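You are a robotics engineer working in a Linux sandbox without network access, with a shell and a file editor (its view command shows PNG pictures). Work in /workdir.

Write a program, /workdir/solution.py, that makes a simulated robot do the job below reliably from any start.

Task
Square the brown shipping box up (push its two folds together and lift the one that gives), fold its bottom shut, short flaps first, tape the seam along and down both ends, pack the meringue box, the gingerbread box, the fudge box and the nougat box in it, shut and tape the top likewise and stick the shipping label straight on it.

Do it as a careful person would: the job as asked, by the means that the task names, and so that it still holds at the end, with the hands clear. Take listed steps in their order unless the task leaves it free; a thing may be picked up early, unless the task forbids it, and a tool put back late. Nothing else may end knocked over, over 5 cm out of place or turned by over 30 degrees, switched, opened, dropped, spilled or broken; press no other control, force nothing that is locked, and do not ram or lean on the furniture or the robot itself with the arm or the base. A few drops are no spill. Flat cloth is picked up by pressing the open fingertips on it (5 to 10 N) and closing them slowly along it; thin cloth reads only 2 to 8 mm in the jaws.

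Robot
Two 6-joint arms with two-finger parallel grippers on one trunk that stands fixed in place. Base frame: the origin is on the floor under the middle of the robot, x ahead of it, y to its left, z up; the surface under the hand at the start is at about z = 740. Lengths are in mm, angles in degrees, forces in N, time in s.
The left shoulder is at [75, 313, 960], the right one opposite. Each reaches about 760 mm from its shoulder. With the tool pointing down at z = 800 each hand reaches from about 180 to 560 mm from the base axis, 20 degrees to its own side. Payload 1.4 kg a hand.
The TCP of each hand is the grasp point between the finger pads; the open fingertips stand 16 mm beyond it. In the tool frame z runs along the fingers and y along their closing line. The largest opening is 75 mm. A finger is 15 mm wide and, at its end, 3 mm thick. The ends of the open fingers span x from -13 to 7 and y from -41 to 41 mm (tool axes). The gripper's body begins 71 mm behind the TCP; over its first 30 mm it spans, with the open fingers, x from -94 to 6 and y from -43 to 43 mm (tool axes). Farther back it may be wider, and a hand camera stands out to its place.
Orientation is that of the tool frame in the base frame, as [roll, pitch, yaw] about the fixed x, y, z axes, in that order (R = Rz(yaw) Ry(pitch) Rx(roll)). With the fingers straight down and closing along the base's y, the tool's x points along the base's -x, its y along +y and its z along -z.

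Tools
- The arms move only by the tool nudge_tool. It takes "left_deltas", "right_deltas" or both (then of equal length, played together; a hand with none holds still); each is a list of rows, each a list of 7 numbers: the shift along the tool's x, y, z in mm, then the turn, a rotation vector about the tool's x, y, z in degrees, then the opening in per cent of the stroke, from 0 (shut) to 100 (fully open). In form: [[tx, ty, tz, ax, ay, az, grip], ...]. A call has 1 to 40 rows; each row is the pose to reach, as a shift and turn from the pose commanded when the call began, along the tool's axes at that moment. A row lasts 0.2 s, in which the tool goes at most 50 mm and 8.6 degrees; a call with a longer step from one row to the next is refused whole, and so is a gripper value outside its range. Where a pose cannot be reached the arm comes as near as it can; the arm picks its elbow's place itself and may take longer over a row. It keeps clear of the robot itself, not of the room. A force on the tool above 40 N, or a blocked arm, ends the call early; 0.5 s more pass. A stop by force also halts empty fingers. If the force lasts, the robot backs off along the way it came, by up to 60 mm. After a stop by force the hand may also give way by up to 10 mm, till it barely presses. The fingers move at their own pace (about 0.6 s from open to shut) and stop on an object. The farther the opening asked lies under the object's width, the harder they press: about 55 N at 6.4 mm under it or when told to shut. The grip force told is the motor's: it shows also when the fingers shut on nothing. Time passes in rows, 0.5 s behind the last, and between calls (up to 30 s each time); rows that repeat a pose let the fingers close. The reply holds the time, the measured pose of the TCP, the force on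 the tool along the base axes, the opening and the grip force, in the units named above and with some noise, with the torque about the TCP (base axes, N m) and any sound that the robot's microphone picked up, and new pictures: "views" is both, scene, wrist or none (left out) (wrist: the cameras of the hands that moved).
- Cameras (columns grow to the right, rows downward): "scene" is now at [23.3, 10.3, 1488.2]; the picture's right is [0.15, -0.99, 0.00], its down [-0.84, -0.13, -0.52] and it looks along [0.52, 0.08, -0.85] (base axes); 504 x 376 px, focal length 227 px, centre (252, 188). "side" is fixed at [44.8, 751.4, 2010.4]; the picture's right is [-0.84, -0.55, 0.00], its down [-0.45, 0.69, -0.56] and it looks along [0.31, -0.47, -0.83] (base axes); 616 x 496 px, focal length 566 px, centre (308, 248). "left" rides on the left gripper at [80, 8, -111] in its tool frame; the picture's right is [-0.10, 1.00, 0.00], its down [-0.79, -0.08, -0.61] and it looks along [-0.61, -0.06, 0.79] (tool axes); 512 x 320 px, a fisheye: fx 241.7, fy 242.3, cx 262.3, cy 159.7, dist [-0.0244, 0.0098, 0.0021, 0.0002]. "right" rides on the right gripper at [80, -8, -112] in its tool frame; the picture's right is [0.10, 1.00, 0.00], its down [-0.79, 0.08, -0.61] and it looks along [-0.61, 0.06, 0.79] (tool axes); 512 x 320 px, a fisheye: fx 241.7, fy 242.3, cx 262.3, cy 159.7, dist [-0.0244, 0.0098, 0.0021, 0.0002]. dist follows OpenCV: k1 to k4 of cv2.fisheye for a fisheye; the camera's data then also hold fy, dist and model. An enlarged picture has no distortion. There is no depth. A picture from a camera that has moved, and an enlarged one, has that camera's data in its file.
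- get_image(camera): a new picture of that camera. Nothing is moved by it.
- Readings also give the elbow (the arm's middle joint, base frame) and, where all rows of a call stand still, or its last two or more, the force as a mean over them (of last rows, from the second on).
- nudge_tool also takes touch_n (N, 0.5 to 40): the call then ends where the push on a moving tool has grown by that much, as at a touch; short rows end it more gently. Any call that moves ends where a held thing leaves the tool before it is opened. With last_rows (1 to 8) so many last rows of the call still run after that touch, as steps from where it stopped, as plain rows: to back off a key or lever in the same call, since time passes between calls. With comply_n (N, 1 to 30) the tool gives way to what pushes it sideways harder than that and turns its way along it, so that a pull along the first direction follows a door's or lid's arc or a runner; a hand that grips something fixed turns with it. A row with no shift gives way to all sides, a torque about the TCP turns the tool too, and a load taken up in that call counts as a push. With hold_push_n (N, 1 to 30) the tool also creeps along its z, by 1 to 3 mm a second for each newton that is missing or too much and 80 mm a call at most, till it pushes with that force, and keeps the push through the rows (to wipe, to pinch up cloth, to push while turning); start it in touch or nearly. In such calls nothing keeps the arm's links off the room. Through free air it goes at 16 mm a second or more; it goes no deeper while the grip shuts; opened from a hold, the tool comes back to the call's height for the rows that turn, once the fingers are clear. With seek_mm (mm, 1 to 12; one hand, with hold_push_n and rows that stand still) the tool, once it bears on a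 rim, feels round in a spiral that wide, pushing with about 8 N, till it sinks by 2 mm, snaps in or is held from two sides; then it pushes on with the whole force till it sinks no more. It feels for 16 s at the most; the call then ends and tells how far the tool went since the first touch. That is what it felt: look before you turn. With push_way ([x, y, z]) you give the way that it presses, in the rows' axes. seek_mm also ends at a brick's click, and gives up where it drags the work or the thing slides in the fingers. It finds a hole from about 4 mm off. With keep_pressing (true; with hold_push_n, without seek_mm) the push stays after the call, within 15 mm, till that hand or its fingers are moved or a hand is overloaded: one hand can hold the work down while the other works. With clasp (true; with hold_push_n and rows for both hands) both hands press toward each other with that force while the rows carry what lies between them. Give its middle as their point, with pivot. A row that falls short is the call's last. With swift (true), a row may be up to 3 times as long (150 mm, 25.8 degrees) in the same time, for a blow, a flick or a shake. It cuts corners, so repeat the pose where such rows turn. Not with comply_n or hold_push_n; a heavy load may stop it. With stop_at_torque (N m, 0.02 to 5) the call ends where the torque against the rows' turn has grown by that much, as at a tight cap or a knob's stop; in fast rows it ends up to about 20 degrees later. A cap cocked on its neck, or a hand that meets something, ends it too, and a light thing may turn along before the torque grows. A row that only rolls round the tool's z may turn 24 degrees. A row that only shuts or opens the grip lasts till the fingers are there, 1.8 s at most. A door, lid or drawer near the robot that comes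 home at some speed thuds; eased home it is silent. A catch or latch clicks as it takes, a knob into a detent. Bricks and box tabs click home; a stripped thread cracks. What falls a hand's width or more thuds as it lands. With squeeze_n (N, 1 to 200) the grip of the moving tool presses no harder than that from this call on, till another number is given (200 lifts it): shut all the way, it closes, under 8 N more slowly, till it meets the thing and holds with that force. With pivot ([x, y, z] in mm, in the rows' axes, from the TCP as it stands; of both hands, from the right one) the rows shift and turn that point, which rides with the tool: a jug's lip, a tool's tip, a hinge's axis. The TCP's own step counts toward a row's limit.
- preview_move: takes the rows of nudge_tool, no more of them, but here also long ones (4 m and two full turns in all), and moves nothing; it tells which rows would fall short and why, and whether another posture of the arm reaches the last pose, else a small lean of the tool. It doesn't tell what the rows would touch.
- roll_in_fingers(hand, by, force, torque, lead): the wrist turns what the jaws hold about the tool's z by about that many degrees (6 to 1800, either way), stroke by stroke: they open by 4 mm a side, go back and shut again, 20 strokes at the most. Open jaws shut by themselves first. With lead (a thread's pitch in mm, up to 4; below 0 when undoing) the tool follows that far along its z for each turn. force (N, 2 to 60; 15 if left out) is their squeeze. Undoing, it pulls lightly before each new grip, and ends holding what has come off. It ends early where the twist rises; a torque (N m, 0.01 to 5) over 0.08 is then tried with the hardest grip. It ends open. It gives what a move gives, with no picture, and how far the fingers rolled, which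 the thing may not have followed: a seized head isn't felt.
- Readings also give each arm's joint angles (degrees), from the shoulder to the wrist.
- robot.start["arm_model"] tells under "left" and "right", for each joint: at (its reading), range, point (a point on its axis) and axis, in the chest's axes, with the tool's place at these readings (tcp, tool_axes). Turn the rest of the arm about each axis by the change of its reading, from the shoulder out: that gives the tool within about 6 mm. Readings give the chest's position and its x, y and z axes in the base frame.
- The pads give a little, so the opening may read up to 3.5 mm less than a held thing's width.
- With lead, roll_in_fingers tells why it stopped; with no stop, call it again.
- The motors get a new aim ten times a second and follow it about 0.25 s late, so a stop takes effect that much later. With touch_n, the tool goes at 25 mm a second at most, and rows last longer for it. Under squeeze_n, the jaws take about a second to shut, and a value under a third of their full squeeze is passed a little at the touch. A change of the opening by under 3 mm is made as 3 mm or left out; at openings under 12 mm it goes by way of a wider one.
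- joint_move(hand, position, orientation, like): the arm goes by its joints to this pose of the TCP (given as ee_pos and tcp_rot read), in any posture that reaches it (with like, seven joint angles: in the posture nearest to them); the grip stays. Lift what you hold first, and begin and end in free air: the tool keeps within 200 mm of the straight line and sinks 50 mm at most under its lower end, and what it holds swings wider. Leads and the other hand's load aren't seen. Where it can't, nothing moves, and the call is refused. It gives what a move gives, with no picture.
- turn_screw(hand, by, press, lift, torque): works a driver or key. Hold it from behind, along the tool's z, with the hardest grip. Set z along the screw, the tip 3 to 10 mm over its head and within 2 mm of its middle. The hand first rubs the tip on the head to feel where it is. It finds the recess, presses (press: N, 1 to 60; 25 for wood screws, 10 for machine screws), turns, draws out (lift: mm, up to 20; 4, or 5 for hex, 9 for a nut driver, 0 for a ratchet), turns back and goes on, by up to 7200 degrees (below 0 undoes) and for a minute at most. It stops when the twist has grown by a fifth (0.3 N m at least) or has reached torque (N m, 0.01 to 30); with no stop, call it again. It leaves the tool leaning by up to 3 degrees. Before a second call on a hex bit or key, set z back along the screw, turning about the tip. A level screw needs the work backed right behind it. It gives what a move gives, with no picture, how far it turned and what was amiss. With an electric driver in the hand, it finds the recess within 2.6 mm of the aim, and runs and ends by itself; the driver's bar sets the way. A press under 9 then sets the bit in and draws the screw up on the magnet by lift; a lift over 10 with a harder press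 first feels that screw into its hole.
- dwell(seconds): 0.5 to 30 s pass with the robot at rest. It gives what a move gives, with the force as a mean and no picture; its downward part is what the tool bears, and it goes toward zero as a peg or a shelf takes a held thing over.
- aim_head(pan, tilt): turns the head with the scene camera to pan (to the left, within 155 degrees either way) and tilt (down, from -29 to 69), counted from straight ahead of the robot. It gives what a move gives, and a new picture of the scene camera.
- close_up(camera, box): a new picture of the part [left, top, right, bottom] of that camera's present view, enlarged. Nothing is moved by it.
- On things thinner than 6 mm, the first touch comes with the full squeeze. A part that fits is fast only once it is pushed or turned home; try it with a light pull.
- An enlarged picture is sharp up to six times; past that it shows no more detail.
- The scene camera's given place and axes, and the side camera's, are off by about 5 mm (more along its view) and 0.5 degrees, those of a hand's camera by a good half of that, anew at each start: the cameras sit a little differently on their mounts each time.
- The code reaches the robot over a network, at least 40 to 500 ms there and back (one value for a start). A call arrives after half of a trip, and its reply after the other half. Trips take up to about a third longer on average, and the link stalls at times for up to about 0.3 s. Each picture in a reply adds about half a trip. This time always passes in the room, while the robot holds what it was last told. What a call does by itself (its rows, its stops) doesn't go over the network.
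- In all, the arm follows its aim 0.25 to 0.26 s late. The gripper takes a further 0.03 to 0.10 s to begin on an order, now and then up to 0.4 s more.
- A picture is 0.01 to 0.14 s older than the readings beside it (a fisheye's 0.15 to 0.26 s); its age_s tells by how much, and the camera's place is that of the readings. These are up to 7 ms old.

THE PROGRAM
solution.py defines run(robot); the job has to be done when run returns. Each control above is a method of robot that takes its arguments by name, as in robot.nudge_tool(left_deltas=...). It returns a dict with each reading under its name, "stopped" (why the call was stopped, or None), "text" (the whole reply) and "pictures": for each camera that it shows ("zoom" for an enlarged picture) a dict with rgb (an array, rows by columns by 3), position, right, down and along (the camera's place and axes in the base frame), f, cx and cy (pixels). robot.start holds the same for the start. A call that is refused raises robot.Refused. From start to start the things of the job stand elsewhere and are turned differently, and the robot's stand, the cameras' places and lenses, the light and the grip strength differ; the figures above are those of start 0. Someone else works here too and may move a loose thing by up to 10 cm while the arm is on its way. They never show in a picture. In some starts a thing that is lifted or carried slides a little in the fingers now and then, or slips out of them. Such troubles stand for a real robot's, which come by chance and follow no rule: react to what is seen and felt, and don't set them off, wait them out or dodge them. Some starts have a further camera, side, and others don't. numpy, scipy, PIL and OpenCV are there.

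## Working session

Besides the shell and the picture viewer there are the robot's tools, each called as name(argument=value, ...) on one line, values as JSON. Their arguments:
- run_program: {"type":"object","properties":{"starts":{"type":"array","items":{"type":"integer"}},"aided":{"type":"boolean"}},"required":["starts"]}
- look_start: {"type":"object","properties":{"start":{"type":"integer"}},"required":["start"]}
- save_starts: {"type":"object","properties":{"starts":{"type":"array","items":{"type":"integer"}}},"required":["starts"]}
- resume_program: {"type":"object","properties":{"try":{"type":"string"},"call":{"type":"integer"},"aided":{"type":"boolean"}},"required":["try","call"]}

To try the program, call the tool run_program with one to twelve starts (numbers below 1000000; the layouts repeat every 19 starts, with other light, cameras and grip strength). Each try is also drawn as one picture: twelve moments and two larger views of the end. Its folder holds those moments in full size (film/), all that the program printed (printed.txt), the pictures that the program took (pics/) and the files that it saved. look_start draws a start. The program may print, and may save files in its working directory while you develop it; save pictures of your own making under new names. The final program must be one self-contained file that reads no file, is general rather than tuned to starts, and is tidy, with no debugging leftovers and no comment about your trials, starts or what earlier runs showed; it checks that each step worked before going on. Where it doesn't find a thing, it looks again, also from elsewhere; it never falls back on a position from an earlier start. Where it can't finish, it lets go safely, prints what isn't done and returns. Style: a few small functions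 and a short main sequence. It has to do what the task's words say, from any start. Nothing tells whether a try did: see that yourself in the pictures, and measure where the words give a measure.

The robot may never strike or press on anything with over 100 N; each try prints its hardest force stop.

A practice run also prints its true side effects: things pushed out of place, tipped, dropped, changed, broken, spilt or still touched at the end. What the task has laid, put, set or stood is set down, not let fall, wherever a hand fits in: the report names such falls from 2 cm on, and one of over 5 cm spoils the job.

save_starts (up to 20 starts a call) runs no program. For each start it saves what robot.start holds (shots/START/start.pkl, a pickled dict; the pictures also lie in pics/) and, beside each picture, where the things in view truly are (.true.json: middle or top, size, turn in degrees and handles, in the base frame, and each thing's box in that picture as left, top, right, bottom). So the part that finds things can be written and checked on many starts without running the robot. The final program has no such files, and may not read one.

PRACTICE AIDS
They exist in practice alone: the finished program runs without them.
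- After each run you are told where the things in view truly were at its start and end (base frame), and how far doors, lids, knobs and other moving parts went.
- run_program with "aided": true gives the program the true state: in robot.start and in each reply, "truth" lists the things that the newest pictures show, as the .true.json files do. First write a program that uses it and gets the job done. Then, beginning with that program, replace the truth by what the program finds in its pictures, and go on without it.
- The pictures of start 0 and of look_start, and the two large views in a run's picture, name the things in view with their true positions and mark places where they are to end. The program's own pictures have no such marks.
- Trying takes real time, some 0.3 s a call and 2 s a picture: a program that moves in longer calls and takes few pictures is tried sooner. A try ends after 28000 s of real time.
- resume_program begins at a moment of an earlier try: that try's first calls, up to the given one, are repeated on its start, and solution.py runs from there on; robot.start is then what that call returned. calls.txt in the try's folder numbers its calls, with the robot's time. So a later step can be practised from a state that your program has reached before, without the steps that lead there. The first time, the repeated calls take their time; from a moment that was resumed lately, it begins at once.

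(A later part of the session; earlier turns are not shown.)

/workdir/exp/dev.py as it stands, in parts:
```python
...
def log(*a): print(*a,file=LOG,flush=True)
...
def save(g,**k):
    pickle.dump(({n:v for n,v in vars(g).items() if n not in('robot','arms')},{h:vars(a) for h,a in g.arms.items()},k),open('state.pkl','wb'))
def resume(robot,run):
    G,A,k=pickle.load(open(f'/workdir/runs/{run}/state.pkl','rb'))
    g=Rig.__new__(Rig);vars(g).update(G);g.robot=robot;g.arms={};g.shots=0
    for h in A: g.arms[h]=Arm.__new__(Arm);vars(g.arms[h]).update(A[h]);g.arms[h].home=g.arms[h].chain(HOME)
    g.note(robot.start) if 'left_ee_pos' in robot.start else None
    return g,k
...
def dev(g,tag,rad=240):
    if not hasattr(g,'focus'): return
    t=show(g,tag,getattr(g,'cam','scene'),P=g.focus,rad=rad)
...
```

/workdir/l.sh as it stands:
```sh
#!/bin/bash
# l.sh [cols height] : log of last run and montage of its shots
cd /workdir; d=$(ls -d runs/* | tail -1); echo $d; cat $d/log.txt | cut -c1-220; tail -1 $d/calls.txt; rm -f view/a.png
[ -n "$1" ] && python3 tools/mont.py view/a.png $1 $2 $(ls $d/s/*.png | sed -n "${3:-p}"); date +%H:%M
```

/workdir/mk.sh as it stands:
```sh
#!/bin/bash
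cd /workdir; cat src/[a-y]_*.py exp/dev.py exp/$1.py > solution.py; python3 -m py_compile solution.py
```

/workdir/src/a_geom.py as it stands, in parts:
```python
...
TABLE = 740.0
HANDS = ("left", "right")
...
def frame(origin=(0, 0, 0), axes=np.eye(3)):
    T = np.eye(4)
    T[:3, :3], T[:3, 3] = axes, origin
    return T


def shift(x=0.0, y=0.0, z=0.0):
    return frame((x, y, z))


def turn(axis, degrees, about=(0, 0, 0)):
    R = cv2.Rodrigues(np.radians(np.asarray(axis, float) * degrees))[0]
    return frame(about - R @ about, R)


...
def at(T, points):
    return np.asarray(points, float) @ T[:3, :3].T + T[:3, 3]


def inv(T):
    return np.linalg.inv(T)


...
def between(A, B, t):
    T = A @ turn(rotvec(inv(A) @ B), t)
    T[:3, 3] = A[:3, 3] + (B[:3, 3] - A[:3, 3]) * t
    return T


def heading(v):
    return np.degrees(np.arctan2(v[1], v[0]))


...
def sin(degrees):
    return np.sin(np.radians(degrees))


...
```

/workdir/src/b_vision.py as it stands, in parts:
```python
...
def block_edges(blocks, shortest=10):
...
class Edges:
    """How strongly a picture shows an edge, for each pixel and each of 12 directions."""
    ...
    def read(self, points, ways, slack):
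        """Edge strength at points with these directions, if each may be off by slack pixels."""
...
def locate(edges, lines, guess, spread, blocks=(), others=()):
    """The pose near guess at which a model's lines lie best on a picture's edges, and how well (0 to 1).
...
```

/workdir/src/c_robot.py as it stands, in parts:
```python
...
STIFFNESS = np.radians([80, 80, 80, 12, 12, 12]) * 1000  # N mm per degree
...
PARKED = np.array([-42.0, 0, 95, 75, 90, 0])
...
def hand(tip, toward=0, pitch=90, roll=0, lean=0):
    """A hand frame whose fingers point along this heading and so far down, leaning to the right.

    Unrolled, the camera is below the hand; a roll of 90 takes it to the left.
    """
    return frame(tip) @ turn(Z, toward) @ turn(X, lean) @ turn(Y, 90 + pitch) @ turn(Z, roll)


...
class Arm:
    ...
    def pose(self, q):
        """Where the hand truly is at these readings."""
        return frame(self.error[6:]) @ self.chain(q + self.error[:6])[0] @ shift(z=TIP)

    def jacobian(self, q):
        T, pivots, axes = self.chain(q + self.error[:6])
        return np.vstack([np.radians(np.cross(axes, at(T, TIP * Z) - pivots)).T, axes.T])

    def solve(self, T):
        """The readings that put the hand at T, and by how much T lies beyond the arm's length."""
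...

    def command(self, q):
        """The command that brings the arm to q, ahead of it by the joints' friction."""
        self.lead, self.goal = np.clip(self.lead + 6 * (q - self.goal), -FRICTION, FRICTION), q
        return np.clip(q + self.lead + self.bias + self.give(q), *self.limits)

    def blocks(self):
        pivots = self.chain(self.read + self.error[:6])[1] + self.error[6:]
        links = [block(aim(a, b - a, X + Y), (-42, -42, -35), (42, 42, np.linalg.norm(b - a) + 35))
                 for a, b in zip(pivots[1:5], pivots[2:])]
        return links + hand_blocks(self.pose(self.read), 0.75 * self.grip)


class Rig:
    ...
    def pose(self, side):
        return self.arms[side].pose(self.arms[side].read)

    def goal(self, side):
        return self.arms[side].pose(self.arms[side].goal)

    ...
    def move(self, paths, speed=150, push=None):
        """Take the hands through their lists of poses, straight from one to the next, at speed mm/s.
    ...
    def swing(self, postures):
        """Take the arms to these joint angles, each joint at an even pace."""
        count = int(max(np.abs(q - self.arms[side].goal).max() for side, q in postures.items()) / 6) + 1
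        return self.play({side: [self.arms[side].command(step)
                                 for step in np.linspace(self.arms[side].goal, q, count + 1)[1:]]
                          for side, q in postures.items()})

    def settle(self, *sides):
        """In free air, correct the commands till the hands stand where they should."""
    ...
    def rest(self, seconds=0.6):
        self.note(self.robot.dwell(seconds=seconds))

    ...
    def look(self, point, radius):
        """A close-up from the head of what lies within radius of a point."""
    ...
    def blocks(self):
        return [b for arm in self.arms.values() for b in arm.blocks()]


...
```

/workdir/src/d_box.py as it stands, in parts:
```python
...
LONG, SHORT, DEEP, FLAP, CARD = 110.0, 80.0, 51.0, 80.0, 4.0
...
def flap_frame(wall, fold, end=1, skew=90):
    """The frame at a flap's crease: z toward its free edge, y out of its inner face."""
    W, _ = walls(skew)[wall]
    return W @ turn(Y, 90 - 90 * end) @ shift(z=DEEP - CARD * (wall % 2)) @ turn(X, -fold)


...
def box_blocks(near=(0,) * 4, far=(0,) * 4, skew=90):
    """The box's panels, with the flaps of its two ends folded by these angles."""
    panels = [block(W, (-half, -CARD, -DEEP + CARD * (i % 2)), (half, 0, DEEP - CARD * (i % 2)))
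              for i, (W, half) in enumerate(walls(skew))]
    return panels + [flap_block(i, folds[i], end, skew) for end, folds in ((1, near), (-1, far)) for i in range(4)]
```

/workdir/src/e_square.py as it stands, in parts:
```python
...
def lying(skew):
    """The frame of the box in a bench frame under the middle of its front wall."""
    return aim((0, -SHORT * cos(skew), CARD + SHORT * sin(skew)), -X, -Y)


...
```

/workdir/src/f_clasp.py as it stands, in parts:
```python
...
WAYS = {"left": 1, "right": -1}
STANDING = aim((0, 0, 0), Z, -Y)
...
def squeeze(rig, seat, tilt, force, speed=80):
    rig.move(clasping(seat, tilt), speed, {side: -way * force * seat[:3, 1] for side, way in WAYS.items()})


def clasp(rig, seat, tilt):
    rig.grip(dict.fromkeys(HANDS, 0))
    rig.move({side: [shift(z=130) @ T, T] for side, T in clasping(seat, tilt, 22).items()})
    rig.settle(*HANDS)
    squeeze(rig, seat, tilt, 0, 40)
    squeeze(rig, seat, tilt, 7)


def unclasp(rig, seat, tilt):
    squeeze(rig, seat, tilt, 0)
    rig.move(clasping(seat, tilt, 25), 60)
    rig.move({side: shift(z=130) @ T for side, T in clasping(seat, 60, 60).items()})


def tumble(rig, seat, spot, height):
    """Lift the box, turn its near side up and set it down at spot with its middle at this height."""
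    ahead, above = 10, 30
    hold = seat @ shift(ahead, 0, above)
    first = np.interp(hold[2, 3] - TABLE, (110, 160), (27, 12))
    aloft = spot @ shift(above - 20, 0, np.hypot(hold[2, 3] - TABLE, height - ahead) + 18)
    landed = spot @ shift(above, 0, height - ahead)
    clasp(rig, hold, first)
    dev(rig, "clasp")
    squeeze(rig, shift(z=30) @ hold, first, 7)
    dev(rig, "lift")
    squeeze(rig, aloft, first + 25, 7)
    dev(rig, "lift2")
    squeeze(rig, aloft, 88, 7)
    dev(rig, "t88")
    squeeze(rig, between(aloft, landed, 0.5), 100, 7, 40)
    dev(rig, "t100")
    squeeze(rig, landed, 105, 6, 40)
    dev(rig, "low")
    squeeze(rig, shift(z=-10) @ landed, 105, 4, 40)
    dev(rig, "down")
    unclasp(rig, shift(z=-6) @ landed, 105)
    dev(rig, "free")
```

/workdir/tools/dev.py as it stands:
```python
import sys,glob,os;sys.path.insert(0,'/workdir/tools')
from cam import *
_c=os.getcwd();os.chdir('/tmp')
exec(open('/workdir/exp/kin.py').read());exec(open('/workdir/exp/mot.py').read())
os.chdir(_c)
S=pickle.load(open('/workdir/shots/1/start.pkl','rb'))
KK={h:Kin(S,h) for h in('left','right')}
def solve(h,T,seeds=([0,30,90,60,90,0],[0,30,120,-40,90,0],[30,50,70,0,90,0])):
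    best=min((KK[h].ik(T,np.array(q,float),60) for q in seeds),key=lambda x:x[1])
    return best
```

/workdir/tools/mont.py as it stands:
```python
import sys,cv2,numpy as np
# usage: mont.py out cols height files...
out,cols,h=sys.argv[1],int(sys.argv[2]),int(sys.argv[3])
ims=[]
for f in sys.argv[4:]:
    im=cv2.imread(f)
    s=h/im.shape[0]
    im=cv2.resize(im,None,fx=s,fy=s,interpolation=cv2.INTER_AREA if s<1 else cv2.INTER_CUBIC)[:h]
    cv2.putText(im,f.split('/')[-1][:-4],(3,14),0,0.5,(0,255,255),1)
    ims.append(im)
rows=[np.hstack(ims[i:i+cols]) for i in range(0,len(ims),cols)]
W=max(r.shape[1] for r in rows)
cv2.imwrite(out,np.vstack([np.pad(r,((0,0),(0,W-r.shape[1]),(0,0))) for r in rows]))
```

View /workdir/view/a.png

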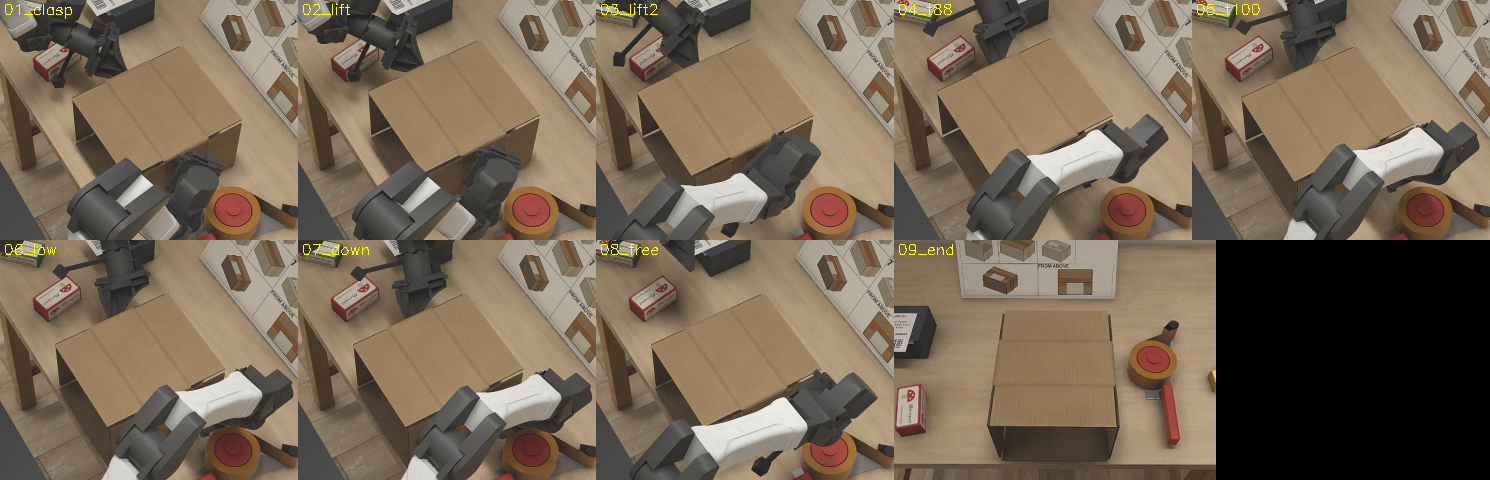

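```bash
cd /workdir
python3 - <<'E'
s=open('src/f_clasp.py').read()
i=s.index('def tumble')
s=s[:i]+'''def upend(rig, hold, landing, sweep):
    """Lift the box by a point off its middle, so that it swings round under it, and set it down at landing.

    sweep is how far its corners lie from that point.
    """
    def over(T, height):
        return shift(z=TABLE + height - T[2, 3]) @ T

    clasp(rig, hold, 45)
    dev(rig, "clasp")
    squeeze(rig, over(between(hold, landing, 0.3), sweep - 25), 52, 7, 40)
    dev(rig, "lift")
    squeeze(rig, over(between(hold, landing, 0.6), sweep + 15), 60, 7, 30)
    dev(rig, "lift2")
    rig.rest(3)
    squeeze(rig, over(landing @ shift(-10), sweep + 12), 72, 6, 40)
    dev(rig, "turned")
    squeeze(rig, shift(z=-8) @ landing, 72, 5, 30)
    dev(rig, "down")
    unclasp(rig, shift(z=-4) @ landing, 72)
    dev(rig, "free")
'''
open('src/f_clasp.py','w').write(s)
E
cat > exp/e20.py <<'E'
def run(robot):
    g,k=resume(robot,'042_start1');F=k['bench'];g.focus=np.array([450,20,880.]);g.cam='side'
    B=box_blocks(skew=93)
    T,s=locate(Edges(g.look((460,20,820),190)),block_edges(B),F@shift(y=-66)@lying(93),(50,0,50,0,15,0),B);log(T[:3,3],s)
    seat=frame(T[:3,3])@turn(Z,heading(T[:3,0])+90)
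    upend(g,seat@shift(-33),shift(475,0,TABLE+164)@turn(Z,22),185)
    g.swing({h:PARKED for h in HANDS});g.cam='scene';dev(g,'end');save(g)
E
./mk.sh e20
```

```text
(no output)
```

resume_program(try="042_start1", call=151, aided=true)

```text
start 1: the program ran to its end; ended at 342 s after 25 calls; force stops 0; side effects: none; picture: runs/046_start1/film.png
truly, at the start (base frame, mm): meringue box middle [409.0, 337.0, 761.0], turned -169.0 degrees; brown shipping box inside top [433.0, 180.0, 823.0], turned -90.0 degrees; gingerbread box middle [401.0, 509.0, 757.0], turned -46.0 degrees; fudge box middle [491.0, -370.0, 755.0], turned 93.0 degrees; nougat box middle [379.0, -408.0, 754.0], turned 130.0 degrees; shipping label middle [583.0, 400.0, 815.0], turned -90.0 degrees; short toadstool stem middle [448.0, -570.0, 777.0], turned -90.0 degrees; tall toadstool stem middle [498.0, -620.0, 788.0], turned -90.0 degrees; chocolate fir middle [548.0, -570.0, 795.0], turned -90.0 degrees; red tape gun middle [486.0, -204.0, 769.0], turned -2.0 degrees; short toadstool stem middle [448.0, -670.0, 777.0], turned -90.0 degrees; chocolate fir middle [548.0, -620.0, 795.0], turned -90.0 degrees; cake pillar middle [598.0, -570.0, 801.0], turned -90.0 degrees; drying block middle [523.0, -645.0, 754.0], turned -90.0 degrees; chocolate fir middle [548.0, -670.0, 795.0], turned -90.0 degrees; cake pillar middle [598.0, -620.0, 801.0], turned -90.0 degrees
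truly, at the end (base frame, mm): brown shipping box middle [402.0, -28.0, 871.0], turned -71.0 degrees; meringue box middle [409.0, 338.0, 761.0], turned -168.0 degrees; brown shipping box inside top [479.0, -2.0, 916.0], turned -71.0 degrees; gingerbread box middle [401.0, 509.0, 757.0], turned -46.0 degrees; fudge box middle [491.0, -370.0, 755.0], turned 93.0 degrees; nougat box middle [379.0, -408.0, 754.0], turned 130.0 degrees; shipping label middle [583.0, 400.0, 815.0], turned -90.0 degrees; short toadstool stem middle [448.0, -570.0, 777.0], turned -90.0 degrees; short toadstool stem middle [448.0, -670.0, 777.0], turned -90.0 degrees; tall toadstool stem middle [498.0, -620.0, 788.0], turned -90.0 degrees; chocolate fir middle [548.0, -570.0, 795.0], turned -90.0 degrees; chocolate fir middle [548.0, -620.0, 795.0], turned -90.0 degrees; drying block middle [523.0, -645.0, 754.0], turned -90.0 degrees; brown shipping box left bottom flap middle [442.0, 108.0, 959.0], turned to 0.2 degrees (shut 90.0, open 0.0); chocolate fir middle [548.0, -670.0, 795.0], turned -90.0 degrees; cake pillar middle [598.0, -570.0, 801.0], turned -90.0 degrees
truly, parts that move: brown shipping box left bottom flap turns from 90 (shut) to 0 (open) degrees: 0.2 at the start, 0.2 to 0.2 on the way, 0.2 at the end; brown shipping box right bottom flap turns from 90 (shut) to 0 (open) degrees: 0.1 at the start, 0.1 to 0.1 on the way, 0.1 at the end; brown shipping box left wall turns from 90 (shut) to 0 (open) degrees: 93.3 at the start, 90 to 95.2 on the way, 93.5 at the end; brown shipping box right wall turns from 90 (shut) to 0 (open) degrees: 93.3 at the start, 90 to 95.2 on the way, 93.5 at the end; brown shipping box left top flap turns from 90 (shut) to 0 (open) degrees: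 0 at the start, 0 to 0 on the way, 0 at the end; brown shipping box right top flap turns from 90 (shut) to 0 (open) degrees: 0.5 at the start, 0.5 to 0.5 on the way, 0.5 at the end; brown shipping box back bottom flap turns from 90 (shut) to 0 (open) degrees: 0.5 at the start, 0.4 to 0.5 on the way, 0.4 at the end; brown shipping box back wall turns from 90 (shut) to 0 (open) degrees: 86.7 at the start, 84.8 to 90 on the way, 86.5 at the end
```

```bash
cd /workdir; ./l.sh 4 260
```

```text
runs/046_start1
[463.1  19.3 823.9] 0.53788185
clasp | bw=87 lw=93 rw=93 | in None None | box [474.0, 20.0, 742.0] 0 | tips [429.  131.1 823.8] [429.6 -92.2 829.4]
lift | bw=87 lw=93 rw=93 | in [438.0, 15.0, 900.0] -84.0 | box [438.0, 17.0, 807.0] 29 | tips [429.3 126.1 896.1] [454.8 -96.1 899.5]
lift2 | bw=87 lw=93 rw=93 | in [454.0, 8.0, 949.0] -79.0 | box [398.0, -2.0, 876.0] 66 | tips [428.9 118.4 933. ] [478.7 -99.  943.6]
UNREACH 1 right 9 [  8.8  68.8  13.7  92.7  43.5 -19. ]
UNREACH 2 right 18 [  8.8  69.2  13.7  94.5  43.5 -20.3]
UNREACH 3 right 28 [  8.8  69.6  13.7  96.2  43.7 -21.6]
turned | bw=90 lw=90 rw=90 | in [483.0, 1.0, 960.0] -62.0 | box [423.0, -37.0, 900.0] 78 | tips [421.6  97.1 939.5] [512.7 -98.7 916. ]
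down | bw=85 lw=95 rw=95 | in [478.0, -5.0, 916.0] -73.0 | box [400.0, -30.0, 871.0] 90 | tips [433.1 104.9 900.4] [ 520.3 -102.7  899.1]
UNREACH 20 right 23 [  4.7  68.4  13.7  92.8  42.  -27.5]
free | bw=86 lw=94 rw=94 | in [479.0, -2.0, 916.0] -71.0 | box [402.0, -28.0, 871.0] 90 | tips [ 412.3  160.1 1034.6] [ 542.8 -162.4 1012.1]
end |  | in [479.0, -2.0, 916.0] -71.0 | box [402.0, -28.0, 871.0] 90 | tips [257.7 472.9 998.6] [ 246.9 -493.3 1006.7]
176 342.1 s close_up
09:21
```

View /workdir/view/a.png

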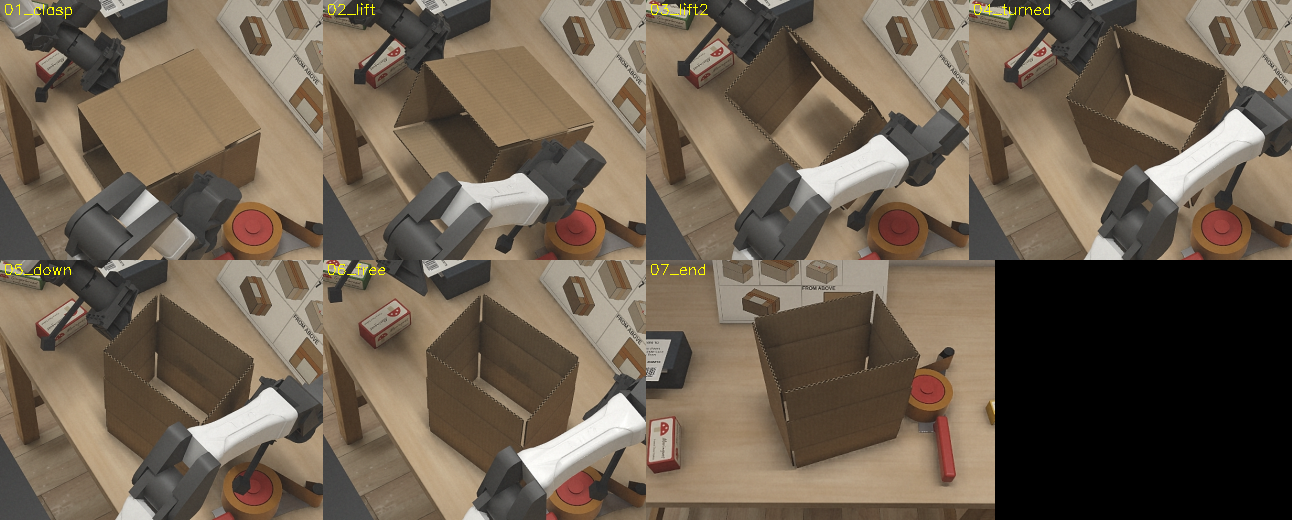

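```bash
cd /workdir
cat > src/g_flaps.py <<'E'

# ---------------------------------------------------------------- the flaps

OPEN, SHUT = (0,) * 4, (90,) * 4


def find_box(rig, seat, upper, lower, spread=(30, 12)):
    """The seat of the standing box, whose upper and lower flaps are folded by these angles."""
    edges, found = Edges(rig.look(seat[:3, 3] + 25 * Z, 200)), []
    for skew in (90, 86, 94):
        model = box_blocks(upper, lower, skew)
        T, fit = locate(edges, block_edges(model), seat @ STANDING, (spread[0], spread[0], 0, 0, 0, spread[1]),
                        model, rig.blocks())
        found.append((fit, skew, T @ inv(STANDING)))
        log("box", skew, T[:3, 3], round(heading(T[:3, 1]), 1), round(fit, 2))
    return max(found, key=lambda f: f[0])[2]


def fold(rig, seat, grips, angles, hold):
    """Fold two opposite flaps together, so that their pushes cancel, and hold them till the creases set.

    grips gives for each hand its wall, its place on the flap and its attitude.
    """
    def hands(angle, gap=0):
        return {side: frame(at(seat @ STANDING @ flap_frame(wall, angle), (along, -CARD - 2 - gap, radius)))
                @ frame(axes=seat[:3, :3]) @ attitude for side, (wall, along, radius, attitude) in grips.items()}

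    rig.move({side: [shift(z=75) @ T, T] for side, T in hands(0, 18).items()})
    rig.settle(*HANDS)
    dev(rig, "by")
    for angle in angles:
        rig.move(hands(angle), speed=40, push=dict.fromkeys(HANDS, -3 * Z * sin(min(angle, 90))))
        dev(rig, "f%d" % angle)
    rig.rest(hold)
    dev(rig, "held")
    rig.move(hands(angles[-1] - 40), speed=40, push=dict.fromkeys(HANDS, np.zeros(3)))
    rig.move({side: frame(way * 60 * seat[:3, 1] + 130 * Z) @ rig.goal(side) for side, way in WAYS.items()})
    dev(rig, "free")


def fold_short(rig, seat):
    fold(rig, seat, {"left": (3, -10, 42, hand((0, 0, 0), 0, 68, lean=-28)),
                     "right": (1, -10, 42, hand((0, 0, 0), 0, 68, lean=28))}, (0, 30, 60, 90, 115, 140), 15)


def fold_long(rig, seat):
    fold(rig, seat, {"left": (2, 30, 58, hand((0, 0, 0), 0, 85, lean=-45)),
                     "right": (0, 30, 58, hand((0, 0, 0), 0, 65, lean=45))}, (0, 25, 50, 70, 92), 15)
E
cat > exp/e21.py <<'E'
def run(robot):
    g,k=resume(robot,'046_start1');g.focus=np.array([465,0,930.]);g.cam='side'
    seat=find_box(g,shift(475,0,TABLE+131)@turn(Z,22),OPEN,OPEN)
    fold_short(g,seat)
    g.swing({h:PARKED for h in HANDS})
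    seat=find_box(g,seat,(0,90,0,90),OPEN)
    fold_long(g,seat)
    g.swing({h:PARKED for h in HANDS});g.cam='scene';dev(g,'end');save(g,seat=seat)
E
./mk.sh e21
```

```text
(no output)
```

resume_program(try="046_start1", call=176, aided=true)

```text
start 1: the program ran to its end; ended at 444 s after 49 calls; force stops 0; side effects: none; picture: runs/047_start1/film.png
truly, at the start (base frame, mm): meringue box middle [409.0, 337.0, 761.0], turned -169.0 degrees; brown shipping box inside top [433.0, 180.0, 823.0], turned -90.0 degrees; gingerbread box middle [401.0, 509.0, 757.0], turned -46.0 degrees; fudge box middle [491.0, -370.0, 755.0], turned 93.0 degrees; nougat box middle [379.0, -408.0, 754.0], turned 130.0 degrees; shipping label middle [583.0, 400.0, 815.0], turned -90.0 degrees; short toadstool stem middle [448.0, -570.0, 777.0], turned -90.0 degrees; tall toadstool stem middle [498.0, -620.0, 788.0], turned -90.0 degrees; chocolate fir middle [548.0, -570.0, 795.0], turned -90.0 degrees; red tape gun middle [486.0, -204.0, 769.0], turned -2.0 degrees; short toadstool stem middle [448.0, -670.0, 777.0], turned -90.0 degrees; chocolate fir middle [548.0, -620.0, 795.0], turned -90.0 degrees; cake pillar middle [598.0, -570.0, 801.0], turned -90.0 degrees; drying block middle [523.0, -645.0, 754.0], turned -90.0 degrees; chocolate fir middle [548.0, -670.0, 795.0], turned -90.0 degrees; cake pillar middle [598.0, -620.0, 801.0], turned -90.0 degrees
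truly, at the end (base frame, mm): brown shipping box middle [421.0, 6.0, 871.0], turned -21.0 degrees; meringue box middle [409.0, 338.0, 761.0], turned -168.0 degrees; brown shipping box inside top [450.0, 82.0, 916.0], turned -21.0 degrees; gingerbread box middle [401.0, 509.0, 757.0], turned -46.0 degrees; fudge box middle [491.0, -370.0, 755.0], turned 93.0 degrees; nougat box middle [379.0, -408.0, 754.0], turned 130.0 degrees; shipping label middle [583.0, 400.0, 815.0], turned -90.0 degrees; short toadstool stem middle [448.0, -570.0, 777.0], turned -90.0 degrees; short toadstool stem middle [448.0, -670.0, 777.0], turned -90.0 degrees; tall toadstool stem middle [498.0, -620.0, 788.0], turned -90.0 degrees; chocolate fir middle [548.0, -570.0, 795.0], turned -90.0 degrees; chocolate fir middle [548.0, -620.0, 795.0], turned -90.0 degrees; brown shipping box left bottom flap middle [381.0, 98.0, 959.0], turned to -0.7 degrees (shut 90.0, open 0.0); drying block middle [523.0, -645.0, 754.0], turned -90.0 degrees; chocolate fir middle [548.0, -670.0, 795.0], turned -90.0 degrees; cake pillar middle [598.0, -570.0, 801.0], turned -90.0 degrees
truly, parts that move: brown shipping box left bottom flap turns from 90 (shut) to 0 (open) degrees: 0.2 at the start, -0.7 to 11 on the way, -0.7 at the end; brown shipping box right bottom flap turns from 90 (shut) to 0 (open) degrees: 0.1 at the start, -0.3 to 8.4 on the way, -0.3 at the end; brown shipping box left wall turns from 90 (shut) to 0 (open) degrees: 93.3 at the start, 28.6 to 95.2 on the way, 58.5 at the end; brown shipping box right wall turns from 90 (shut) to 0 (open) degrees: 93.3 at the start, 28.6 to 95.2 on the way, 58.5 at the end; brown shipping box left top flap turns from 90 (shut) to 0 (open) degrees: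 0 at the start, 0 to 0 on the way, 0 at the end; brown shipping box right top flap turns from 90 (shut) to 0 (open) degrees: 0.5 at the start, 0.5 to 0.5 on the way, 0.5 at the end; brown shipping box back bottom flap turns from 90 (shut) to 0 (open) degrees: 0.5 at the start, 0.4 to 3.6 on the way, 1.3 at the end; brown shipping box back wall turns from 90 (shut) to 0 (open) degrees: 86.7 at the start, 84.8 to 151.4 on the way, 121.5 at the end
```

```bash
cd /workdir; ./l.sh 6 250
```

```text
runs/047_start1
box 90 [465.3  -0.5 871. ] 20.2 0.39
box 86 [469.8 -12.6 871. ] 18.0 0.37
box 94 [466.   -1.8 871. ] 18.0 0.47
UNREACH 1 right 13 [10.6 54.  13.7 94.8 62.4  1. ]
by | bw=86 lw=94 rw=94 | in [479.0, -2.0, 916.0] -71.0 | box [402.0, -28.0, 871.0] 90 | tips [433.3 128.1 958.1] [ 498.5 -131.4  958.3]
f0 | bw=87 lw=93 rw=93 | in [479.0, -1.0, 916.0] -71.0 | box [401.0, -27.0, 871.0] 90 | tips [439.3 112.4 964. ] [ 493.3 -114.4  953.3]
f30 | bw=87 lbf=9 lw=93 rbf=5 rw=93 | in [480.0, 0.0, 916.0] -71.0 | box [402.0, -26.0, 871.0] 90 | tips [445.4 104.6 956.6] [ 494.1 -110.3  949.4]
f60 | bw=88 lbf=10 lw=92 rbf=8 rw=92 | in [481.0, 1.0, 916.0] -71.0 | box [403.0, -25.0, 871.0] 90 | tips [447.1 105.6 938.7] [ 497.5 -108.2  938.7]
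f90 | bw=94 lbf=3 lw=86 rbf=3 rw=86 | in [479.0, 8.0, 916.0] -71.0 | box [402.0, -19.0, 871.0] 90 | tips [446.3 107.  918.9] [ 501.4 -109.7  920.5]
f115 | bw=96 lbf=2 lw=84 rbf=3 rw=84 | in [485.0, 10.0, 916.0] -71.0 | box [408.0, -17.0, 871.0] 90 | tips [453.7 105.7 919.1] [ 506.9 -110.7  914.6]
f140 | bw=96 lw=84 rbf=2 rw=84 | in [496.0, 14.0, 914.0] -71.0 | box [419.0, -13.0, 870.0] 90 | tips [469.  110.5 918.7] [ 518.1 -106.8  912.3]
held | bw=97 lw=83 rbf=2 rw=83 | in [497.0, 14.0, 914.0] -71.0 | box [420.0, -13.0, 869.0] 90 | tips [470.5 110.1 918.7] [ 519.5 -106.6  912.2]
UNREACH 2 right 19 [11.4 52.9 13.7 95.5 62.7  1.8]
free | bw=107 lbf=1 lw=73 rbf=1 rw=73 | in [486.0, 10.0, 916.0] -60.0 | box [415.0, -31.0, 871.0] 90 | tips [ 438.3  119.6 1049.2] [ 517.3 -119.4 1058. ]
box 90 [505.3 -16.2 871. ] 11.6 0.33
box 86 [476.2   1.1 871. ] 29.1 0.38
box 94 [508.6 -15.4 871. ] 7.8 0.32
by | bw=107 lbf=1 lw=73 rbf=1 rw=73 | in [486.0, 10.0, 916.0] -60.0 | box [415.0, -31.0, 871.0] 90 | tips [552.7  78.8 982.4] [400.3 -75.9 978.9]
f0 | bw=107 fbf=1 lbf=1 lw=73 rbf=1 rw=73 | in [488.0, 12.0, 916.0] -60.0 | box [417.0, -30.0, 871.0] 90 | tips [538.6  68.5 984.1] [414.9 -68.5 985.6]
f25 | bbf=4 bw=119 fbf=5 lw=61 rw=61 | in [480.0, 30.0, 916.0] -46.0 | box [421.0, -27.0, 871.0] 90 | tips [522.5  63.2 980.2] [433.2 -57.5 975.7]
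f50 | bbf=3 bw=138 fbf=4 lbf=-1 lw=42 rw=42 | in [457.0, 52.0, 916.0] -30.0 | box [416.0, -18.0, 871.0] 90 | tips [498.5  56.1 955.7] [450.2 -52.1 957.1]
f70 | bbf=2 bw=146 fbf=2 lbf=-1 lw=34 rw=34 | in [446.0, 61.0, 916.0] -23.0 | box [414.0, -14.0, 871.0] 90 | tips [486.9  50.7 938.1] [462.5 -47.3 937.2]
f92 | bbf=2 bw=150 fbf=2 lbf=-1 lw=30 rw=30 | in [441.0, 64.0, 916.0] -18.0 | box [415.0, -14.0, 871.0] 90 | tips [479.7  48.5 920.3] [469.3 -44.1 917.4]
held | bbf=2 bw=151 fbf=2 lbf=-1 lw=29 rw=29 | in [441.0, 64.0, 916.0] -18.0 | box [416.0, -14.0, 871.0] 90 | tips [480.3  46.6 920.2] [469.6 -43.2 914.5]
UNREACH 3 right 8 [12.5 57.3 13.7 93.8 43.8 -0.5]
free | bbf=1 bw=122 fbf=1 lbf=-1 lw=58 rw=58 | in [450.0, 82.0, 916.0] -21.0 | box [421.0, 6.0, 871.0] 90 | tips [ 469.7   95.  1104.7] [ 502.8  -92.  1072.3]
end | lbf=-1 | in [450.0, 82.0, 916.0] -21.0 | box [421.0, 6.0, 871.0] 90 | tips [ 255.9  472.4 1006.4] [ 245.6 -493.1  998.3]
225 443.8 s close_up
09:25
```

View /workdir/view/a.png

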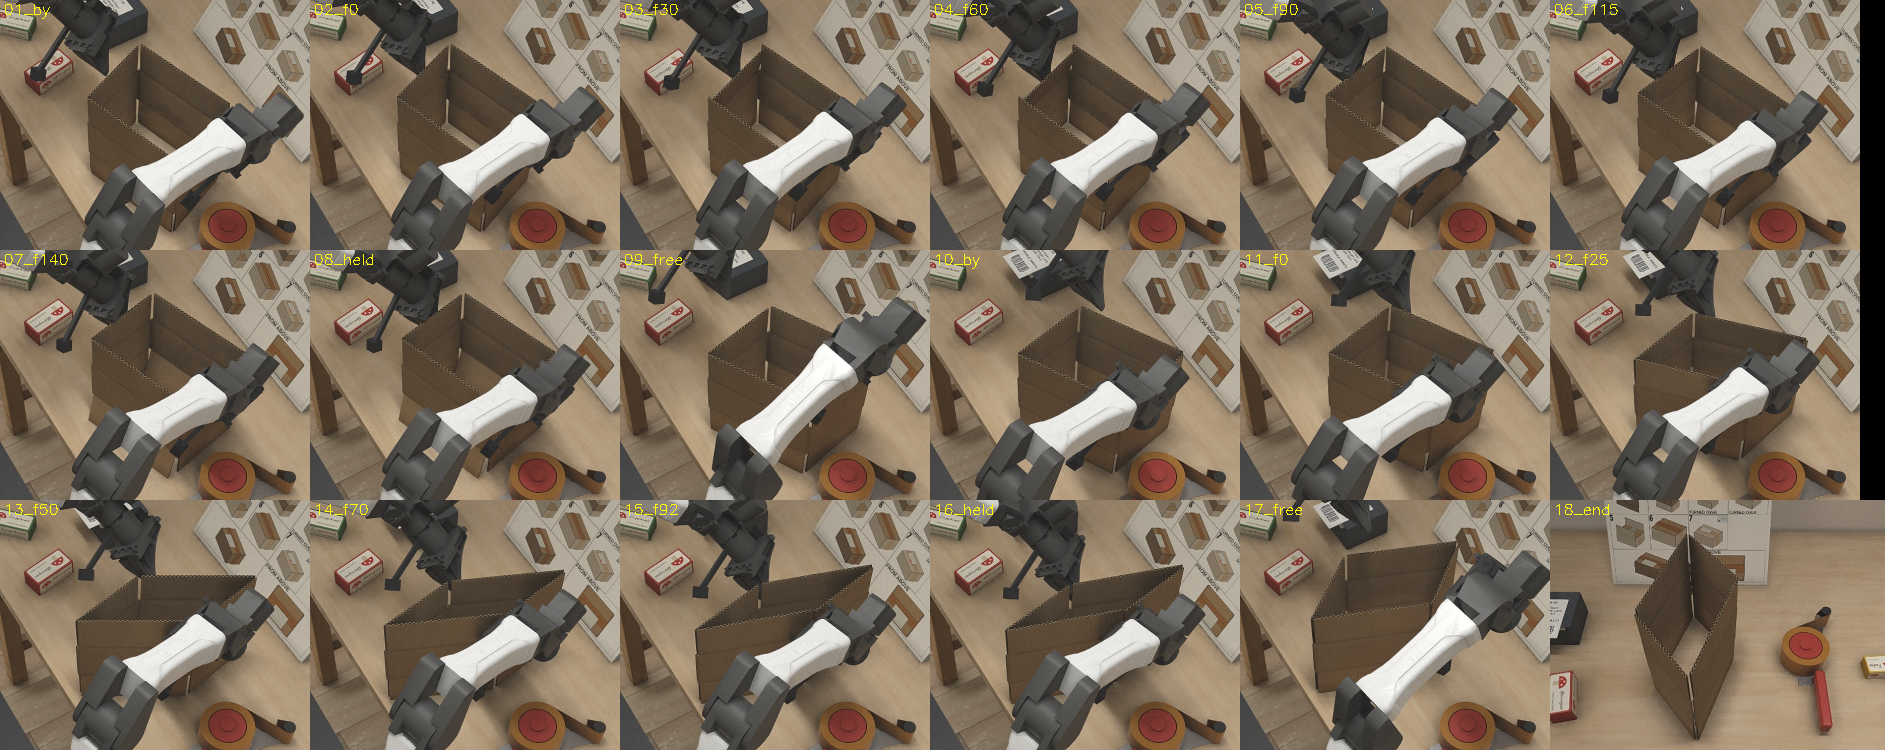

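```bash
cd /workdir; python3 - <<'E'
s=open('src/c_robot.py').read()
s=s.replace('''    def command(self, q):''','''    def firmer(self, most):
        """The push, up to most, that takes up the better part of what the tip lags behind its goal."""
        J = self.jacobian(self.goal)[:3]
        softness = J * np.degrees(1 / STIFFNESS) @ J.T + np.eye(3)
        push = self.push + 0.8 * np.linalg.solve(softness, (self.pose(self.goal) - self.pose(self.read))[:3, 3])
        return push * min(1, most / np.linalg.norm(push))

    def command(self, q):''')
open('src/c_robot.py','w').write(s)
s=open('src/g_flaps.py').read()
i=s.index('    for angle in angles:');j=s.index('    rig.rest(hold)')
s=s[:i]+'''    rig.move(hands(0), speed=40)
    for before, angle in zip(angles, angles[1:]):
        swivel = {side: turn(at(frame(axes=(seat @ STANDING @ flap_frame(wall, 0))[:3, :3]), X), before - angle)
                  for side, (wall, *_) in grips.items()}
        rig.move(hands(angle), speed=40, push={side: at(swivel[side], rig.arms[side].firmer(9)) for side in HANDS})
        log([(rig.arms[side].push, (rig.goal(side) - rig.pose(side))[:3, 3]) for side in HANDS])
        dev(rig, "f%d" % angle)
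'''+s[j:]
s=s.replace("(3, -10, 42, hand((0, 0, 0), 0, 68, lean=-28))","(3, 0, 58, hand((0, 0, 0), 0, 68, lean=-26))").replace("(1, -10, 42, hand((0, 0, 0), 0, 68, lean=28))}, (0, 30, 60, 90, 115, 140)","(1, 0, 58, hand((0, 0, 0), 0, 60, lean=26))}, (0,10,20,30,45,60,75,90,105,120,132,136)")
s=s.replace("(0, 25, 50, 70, 92)","(0,10,20,30,45,60,75,88,90)").replace("2, 30, 58","2, 22, 58").replace("0, 30, 58","0, 22, 58").replace("shift(z=75) @ T","shift(z=45) @ T")
open('src/g_flaps.py','w').write(s)
E
cat > exp/e21.py <<'E'
def run(robot):
    g,k=resume(robot,'046_start1');g.focus=np.array([465,0,930.]);g.cam='scene'
    seat=find_box(g,shift(475,0,TABLE+131)@turn(Z,22),OPEN,OPEN)
    fold_short(g,seat)
    g.swing({h:PARKED for h in HANDS});dev(g,'end')
    seat=find_box(g,seat,(0,90,0,90),OPEN);save(g,seat=seat)
E
./mk.sh e21
```

```text
(no output)
```

resume_program(try="046_start1", call=176, aided=true)

```text
start 1: the program ran to its end; ended at 408 s after 38 calls; force stops 0; side effects: none; picture: runs/048_start1/film.png
truly, at the start (base frame, mm): meringue box middle [409.0, 337.0, 761.0], turned -169.0 degrees; brown shipping box inside top [433.0, 180.0, 823.0], turned -90.0 degrees; gingerbread box middle [401.0, 509.0, 757.0], turned -46.0 degrees; fudge box middle [491.0, -370.0, 755.0], turned 93.0 degrees; nougat box middle [379.0, -408.0, 754.0], turned 130.0 degrees; shipping label middle [583.0, 400.0, 815.0], turned -90.0 degrees; short toadstool stem middle [448.0, -570.0, 777.0], turned -90.0 degrees; tall toadstool stem middle [498.0, -620.0, 788.0], turned -90.0 degrees; chocolate fir middle [548.0, -570.0, 795.0], turned -90.0 degrees; red tape gun middle [486.0, -204.0, 769.0], turned -2.0 degrees; short toadstool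 stem middle [448.0, -670.0, 777.0], turned -90.0 degrees; chocolate fir middle [548.0, -620.0, 795.0], turned -90.0 degrees; cake pillar middle [598.0, -570.0, 801.0], turned -90.0 degrees; drying block middle [523.0, -645.0, 754.0], turned -90.0 degrees; chocolate fir middle [548.0, -670.0, 795.0], turned -90.0 degrees; cake pillar middle [598.0, -620.0, 801.0], turned -90.0 degrees
truly, at the end (base frame, mm): brown shipping box middle [401.0, -21.0, 871.0], turned -70.0 degrees; meringue box middle [409.0, 338.0, 761.0], turned -168.0 degrees; brown shipping box inside top [478.0, 6.0, 916.0], turned -70.0 degrees; gingerbread box middle [401.0, 509.0, 757.0], turned -46.0 degrees; fudge box middle [491.0, -370.0, 755.0], turned 93.0 degrees; nougat box middle [379.0, -408.0, 754.0], turned 130.0 degrees; shipping label middle [583.0, 400.0, 815.0], turned -90.0 degrees; short toadstool stem middle [448.0, -570.0, 777.0], turned -90.0 degrees; short toadstool stem middle [448.0, -670.0, 777.0], turned -90.0 degrees; tall toadstool stem middle [498.0, -620.0, 788.0], turned -90.0 degrees; chocolate fir middle [548.0, -570.0, 795.0], turned -90.0 degrees; chocolate fir middle [548.0, -620.0, 795.0], turned -90.0 degrees; drying block middle [523.0, -645.0, 754.0], turned -90.0 degrees; chocolate fir middle [548.0, -670.0, 795.0], turned -90.0 degrees; cake pillar middle [598.0, -570.0, 801.0], turned -90.0 degrees; cake pillar middle [598.0, -620.0, 801.0], turned -90.0 degrees
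truly, parts that move: brown shipping box left bottom flap turns from 90 (shut) to 0 (open) degrees: 0.2 at the start, 0.2 to 133.9 on the way, 80.8 at the end; brown shipping box right bottom flap turns from 90 (shut) to 0 (open) degrees: 0.1 at the start, 0.1 to 133.9 on the way, 80.9 at the end; brown shipping box left wall turns from 90 (shut) to 0 (open) degrees: 93.5 at the start, 89.9 to 93.5 on the way, 89.9 at the end; brown shipping box right wall turns from 90 (shut) to 0 (open) degrees: 93.5 at the start, 89.9 to 93.5 on the way, 89.9 at the end; brown shipping box front bottom flap turns from 90 (shut) to 0 (open) degrees: 0.6 at the start, 0.5 to 5.1 on the way, 0.5 at the end; brown shipping box back bottom flap turns from 90 (shut) to 0 (open) degrees: 0.4 at the start, 0.4 to 0.4 on the way, 0.4 at the end; brown shipping box back wall turns from 90 (shut) to 0 (open) degrees: 86.5 at the start, 86.5 to 90.1 on the way, 90.1 at the end; brown shipping box left top flap turns from 90 (shut) to 0 (open) degrees: 0 at the start, 0 to 0 on the way, 0 at the end
```

```bash
cd /workdir; ./l.sh 5 250 | sed 's/array//g'
```

```text
runs/048_start1
box 90 [465.1  -0.2 871. ] 20.2 0.39
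box 86 [469.6 -12.2 871. ] 18.2 0.36
box 94 [466.1  -1.8 871. ] 17.9 0.47
by | bw=86 lw=94 rw=94 | in [479.0, -2.0, 916.0] -71.0 | box [402.0, -28.0, 871.0] 90 | tips [423.6 125.5 974.7] [ 506.5 -129.1  975.1]
[(([ 0.2, -0. ,  0.2]), ([ 0.5, -4.4,  1. ])), (([-0. ,  0. ,  0.7]), ([-2. ,  6. ,  7.2]))]
f10 | bw=87 lbf=4 lw=93 rbf=2 rw=93 | in [480.0, 0.0, 916.0] -72.0 | box [402.0, -26.0, 871.0] 90 | tips [433.1 103.4 975.2] [ 500.8 -108.5  969. ]
[(([ 0.3, -0.7, -0.1]), ([-1. , -7.6, -0. ])), (([-0.5,  0.8,  1.5]), ([-5.2, 10. ,  5.6]))]
f20 | bw=87 lbf=11 lw=93 rbf=8 rw=93 | in [482.0, 1.0, 916.0] -72.0 | box [404.0, -25.0, 872.0] 90 | tips [437.7  96.9 974.6] [ 500.8 -102.9  968.9]
[(([ 0.4, -1.8, -0.8]), ([ -0.6, -10.1,  -0.9])), (([-1.3,  2.2,  1.7]), ([-6.1, 12.4,  3. ]))]
f30 | bw=88 lbf=18 lw=92 rbf=14 rw=92 | in [482.0, 2.0, 916.0] -71.0 | box [405.0, -25.0, 871.0] 90 | tips [440.3  90.3 972.2] [498.8 -96.1 968.3]
[(([ 0.5, -2.9, -2.4]), ([-1.7, -5. , -0.7])), (([-1.9,  4. ,  0.7]), ([-3.9,  3.5,  0.5]))]
f45 | bw=88 lbf=38 lw=92 rbf=38 rw=92 | in [482.0, 3.0, 916.0] -71.0 | box [404.0, -24.0, 871.0] 90 | tips [445.4  73.  964. ] [492.6 -75.  962.7]
[(([ 0.2, -2.9, -3.6]), ([-0.2, -4.5,  1.9])), (([-2.3,  4.4, -0.5]), ([ 0.7,  0.2, -0.9]))]
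f60 | bw=88 lbf=57 lw=92 rbf=54 rw=92 | in [479.0, 4.0, 916.0] -71.0 | box [402.0, -23.0, 871.0] 90 | tips [447.   62.4 950.3] [484.8 -61.7 953.1]
[(([-0.1, -2.5, -4.3]), ([ 0.5, -3.8,  4.2])), (([-2.1,  4.2, -1.9]), ([ 3.6, -2.9, -0.6]))]
f75 | bw=88 lbf=75 lw=92 rbf=70 rw=92 | in [479.0, 4.0, 916.0] -71.0 | box [401.0, -23.0, 871.0] 90 | tips [448.6  54.9 934.6] [479.7 -51.7 939.4]
[(([-0.6, -1.8, -4.4]), ([ 1.5, -5.1,  4.7])), (([-1.4,  3.3, -3.1]), ([ 4.5, -4.7, -0. ]))]
f90 | bw=88 lbf=92 lw=92 rbf=85 rw=92 | in [478.0, 3.0, 916.0] -71.0 | box [401.0, -23.0, 871.0] 90 | tips [448.7  52.8 919.3] [477.6 -46.6 924.1]
[(([-0.9, -1.3, -4.3]), ([ 3.9, -0.7,  5.9])), (([-0.7,  1.9, -3.7]), ([ 5.2, -4.8,  4. ]))]
f105 | bw=88 lbf=107 lw=92 rbf=102 rw=92 | in [478.0, 3.0, 916.0] -71.0 | box [401.0, -23.0, 871.0] 90 | tips [446.2  48.8 902.9] [477.1 -46.8 904.8]
[(([-1.1, -0.2, -3.7]), ([4.7, 1.5, 3.3])), (([-0.2,  0.3, -3.3]), ([ 6.6, -8.2, -5.8]))]
f120 | bw=88 lbf=118 lw=92 rbf=106 rw=92 | in [478.0, 3.0, 916.0] -71.0 | box [401.0, -23.0, 871.0] 90 | tips [444.   50.7 890.9] [477.  -47.6 900. ]
[(([-1. ,  0.8, -3.2]), ([6.1, 3. , 3.1])), (([ 1.1, -1.2, -4. ]), ([ -0.4, -12.8, -18.2]))]
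f132 | bw=90 fbf=2 lbf=131 lw=90 rbf=104 rw=90 | in [479.0, 2.0, 918.0] -70.0 | box [402.0, -25.0, 873.0] 90 | tips [440.7  55.1 880.6] [485.9 -48.8 901.9]
[(([-0.5,  1.4, -2.8]), ([4.2, 3. , 3.1])), (([ 1.9, -2.5, -6.1]), ([ -4.1, -11.8, -19.4]))]
f136 | bw=89 fbf=5 lbf=134 lw=91 rbf=107 rw=91 | in [480.0, 3.0, 918.0] -70.0 | box [403.0, -25.0, 873.0] 90 | tips [441.9  57.4 877.4] [490.4 -52.2 899.8]
held | bw=89 lbf=134 lw=91 rbf=134 rw=91 | in [479.0, 4.0, 916.0] -70.0 | box [402.0, -23.0, 871.0] 90 | tips [441.1  58.5 875.2] [490.2 -65.1 874.2]
free | bw=90 lbf=81 lw=90 rbf=81 rw=90 | in [478.0, 6.0, 916.0] -70.0 | box [401.0, -21.0, 871.0] 90 | tips [ 437.1   99.5 1049.9] [ 508.3 -105.5 1057.6]
end |  | in [478.0, 6.0, 916.0] -70.0 | box [401.0, -21.0, 871.0] 90 | tips [255.5 473.2 999.5] [ 247.8 -497.3 1002.6]
box 90 [465.8   3.4 871. ] 18.9 0.53
box 86 [467.5  -2.  871. ] 19.5 0.44
box 94 [466.5   4.9 871. ] 16.9 0.4
214 407.9 s close_up
09:27
```

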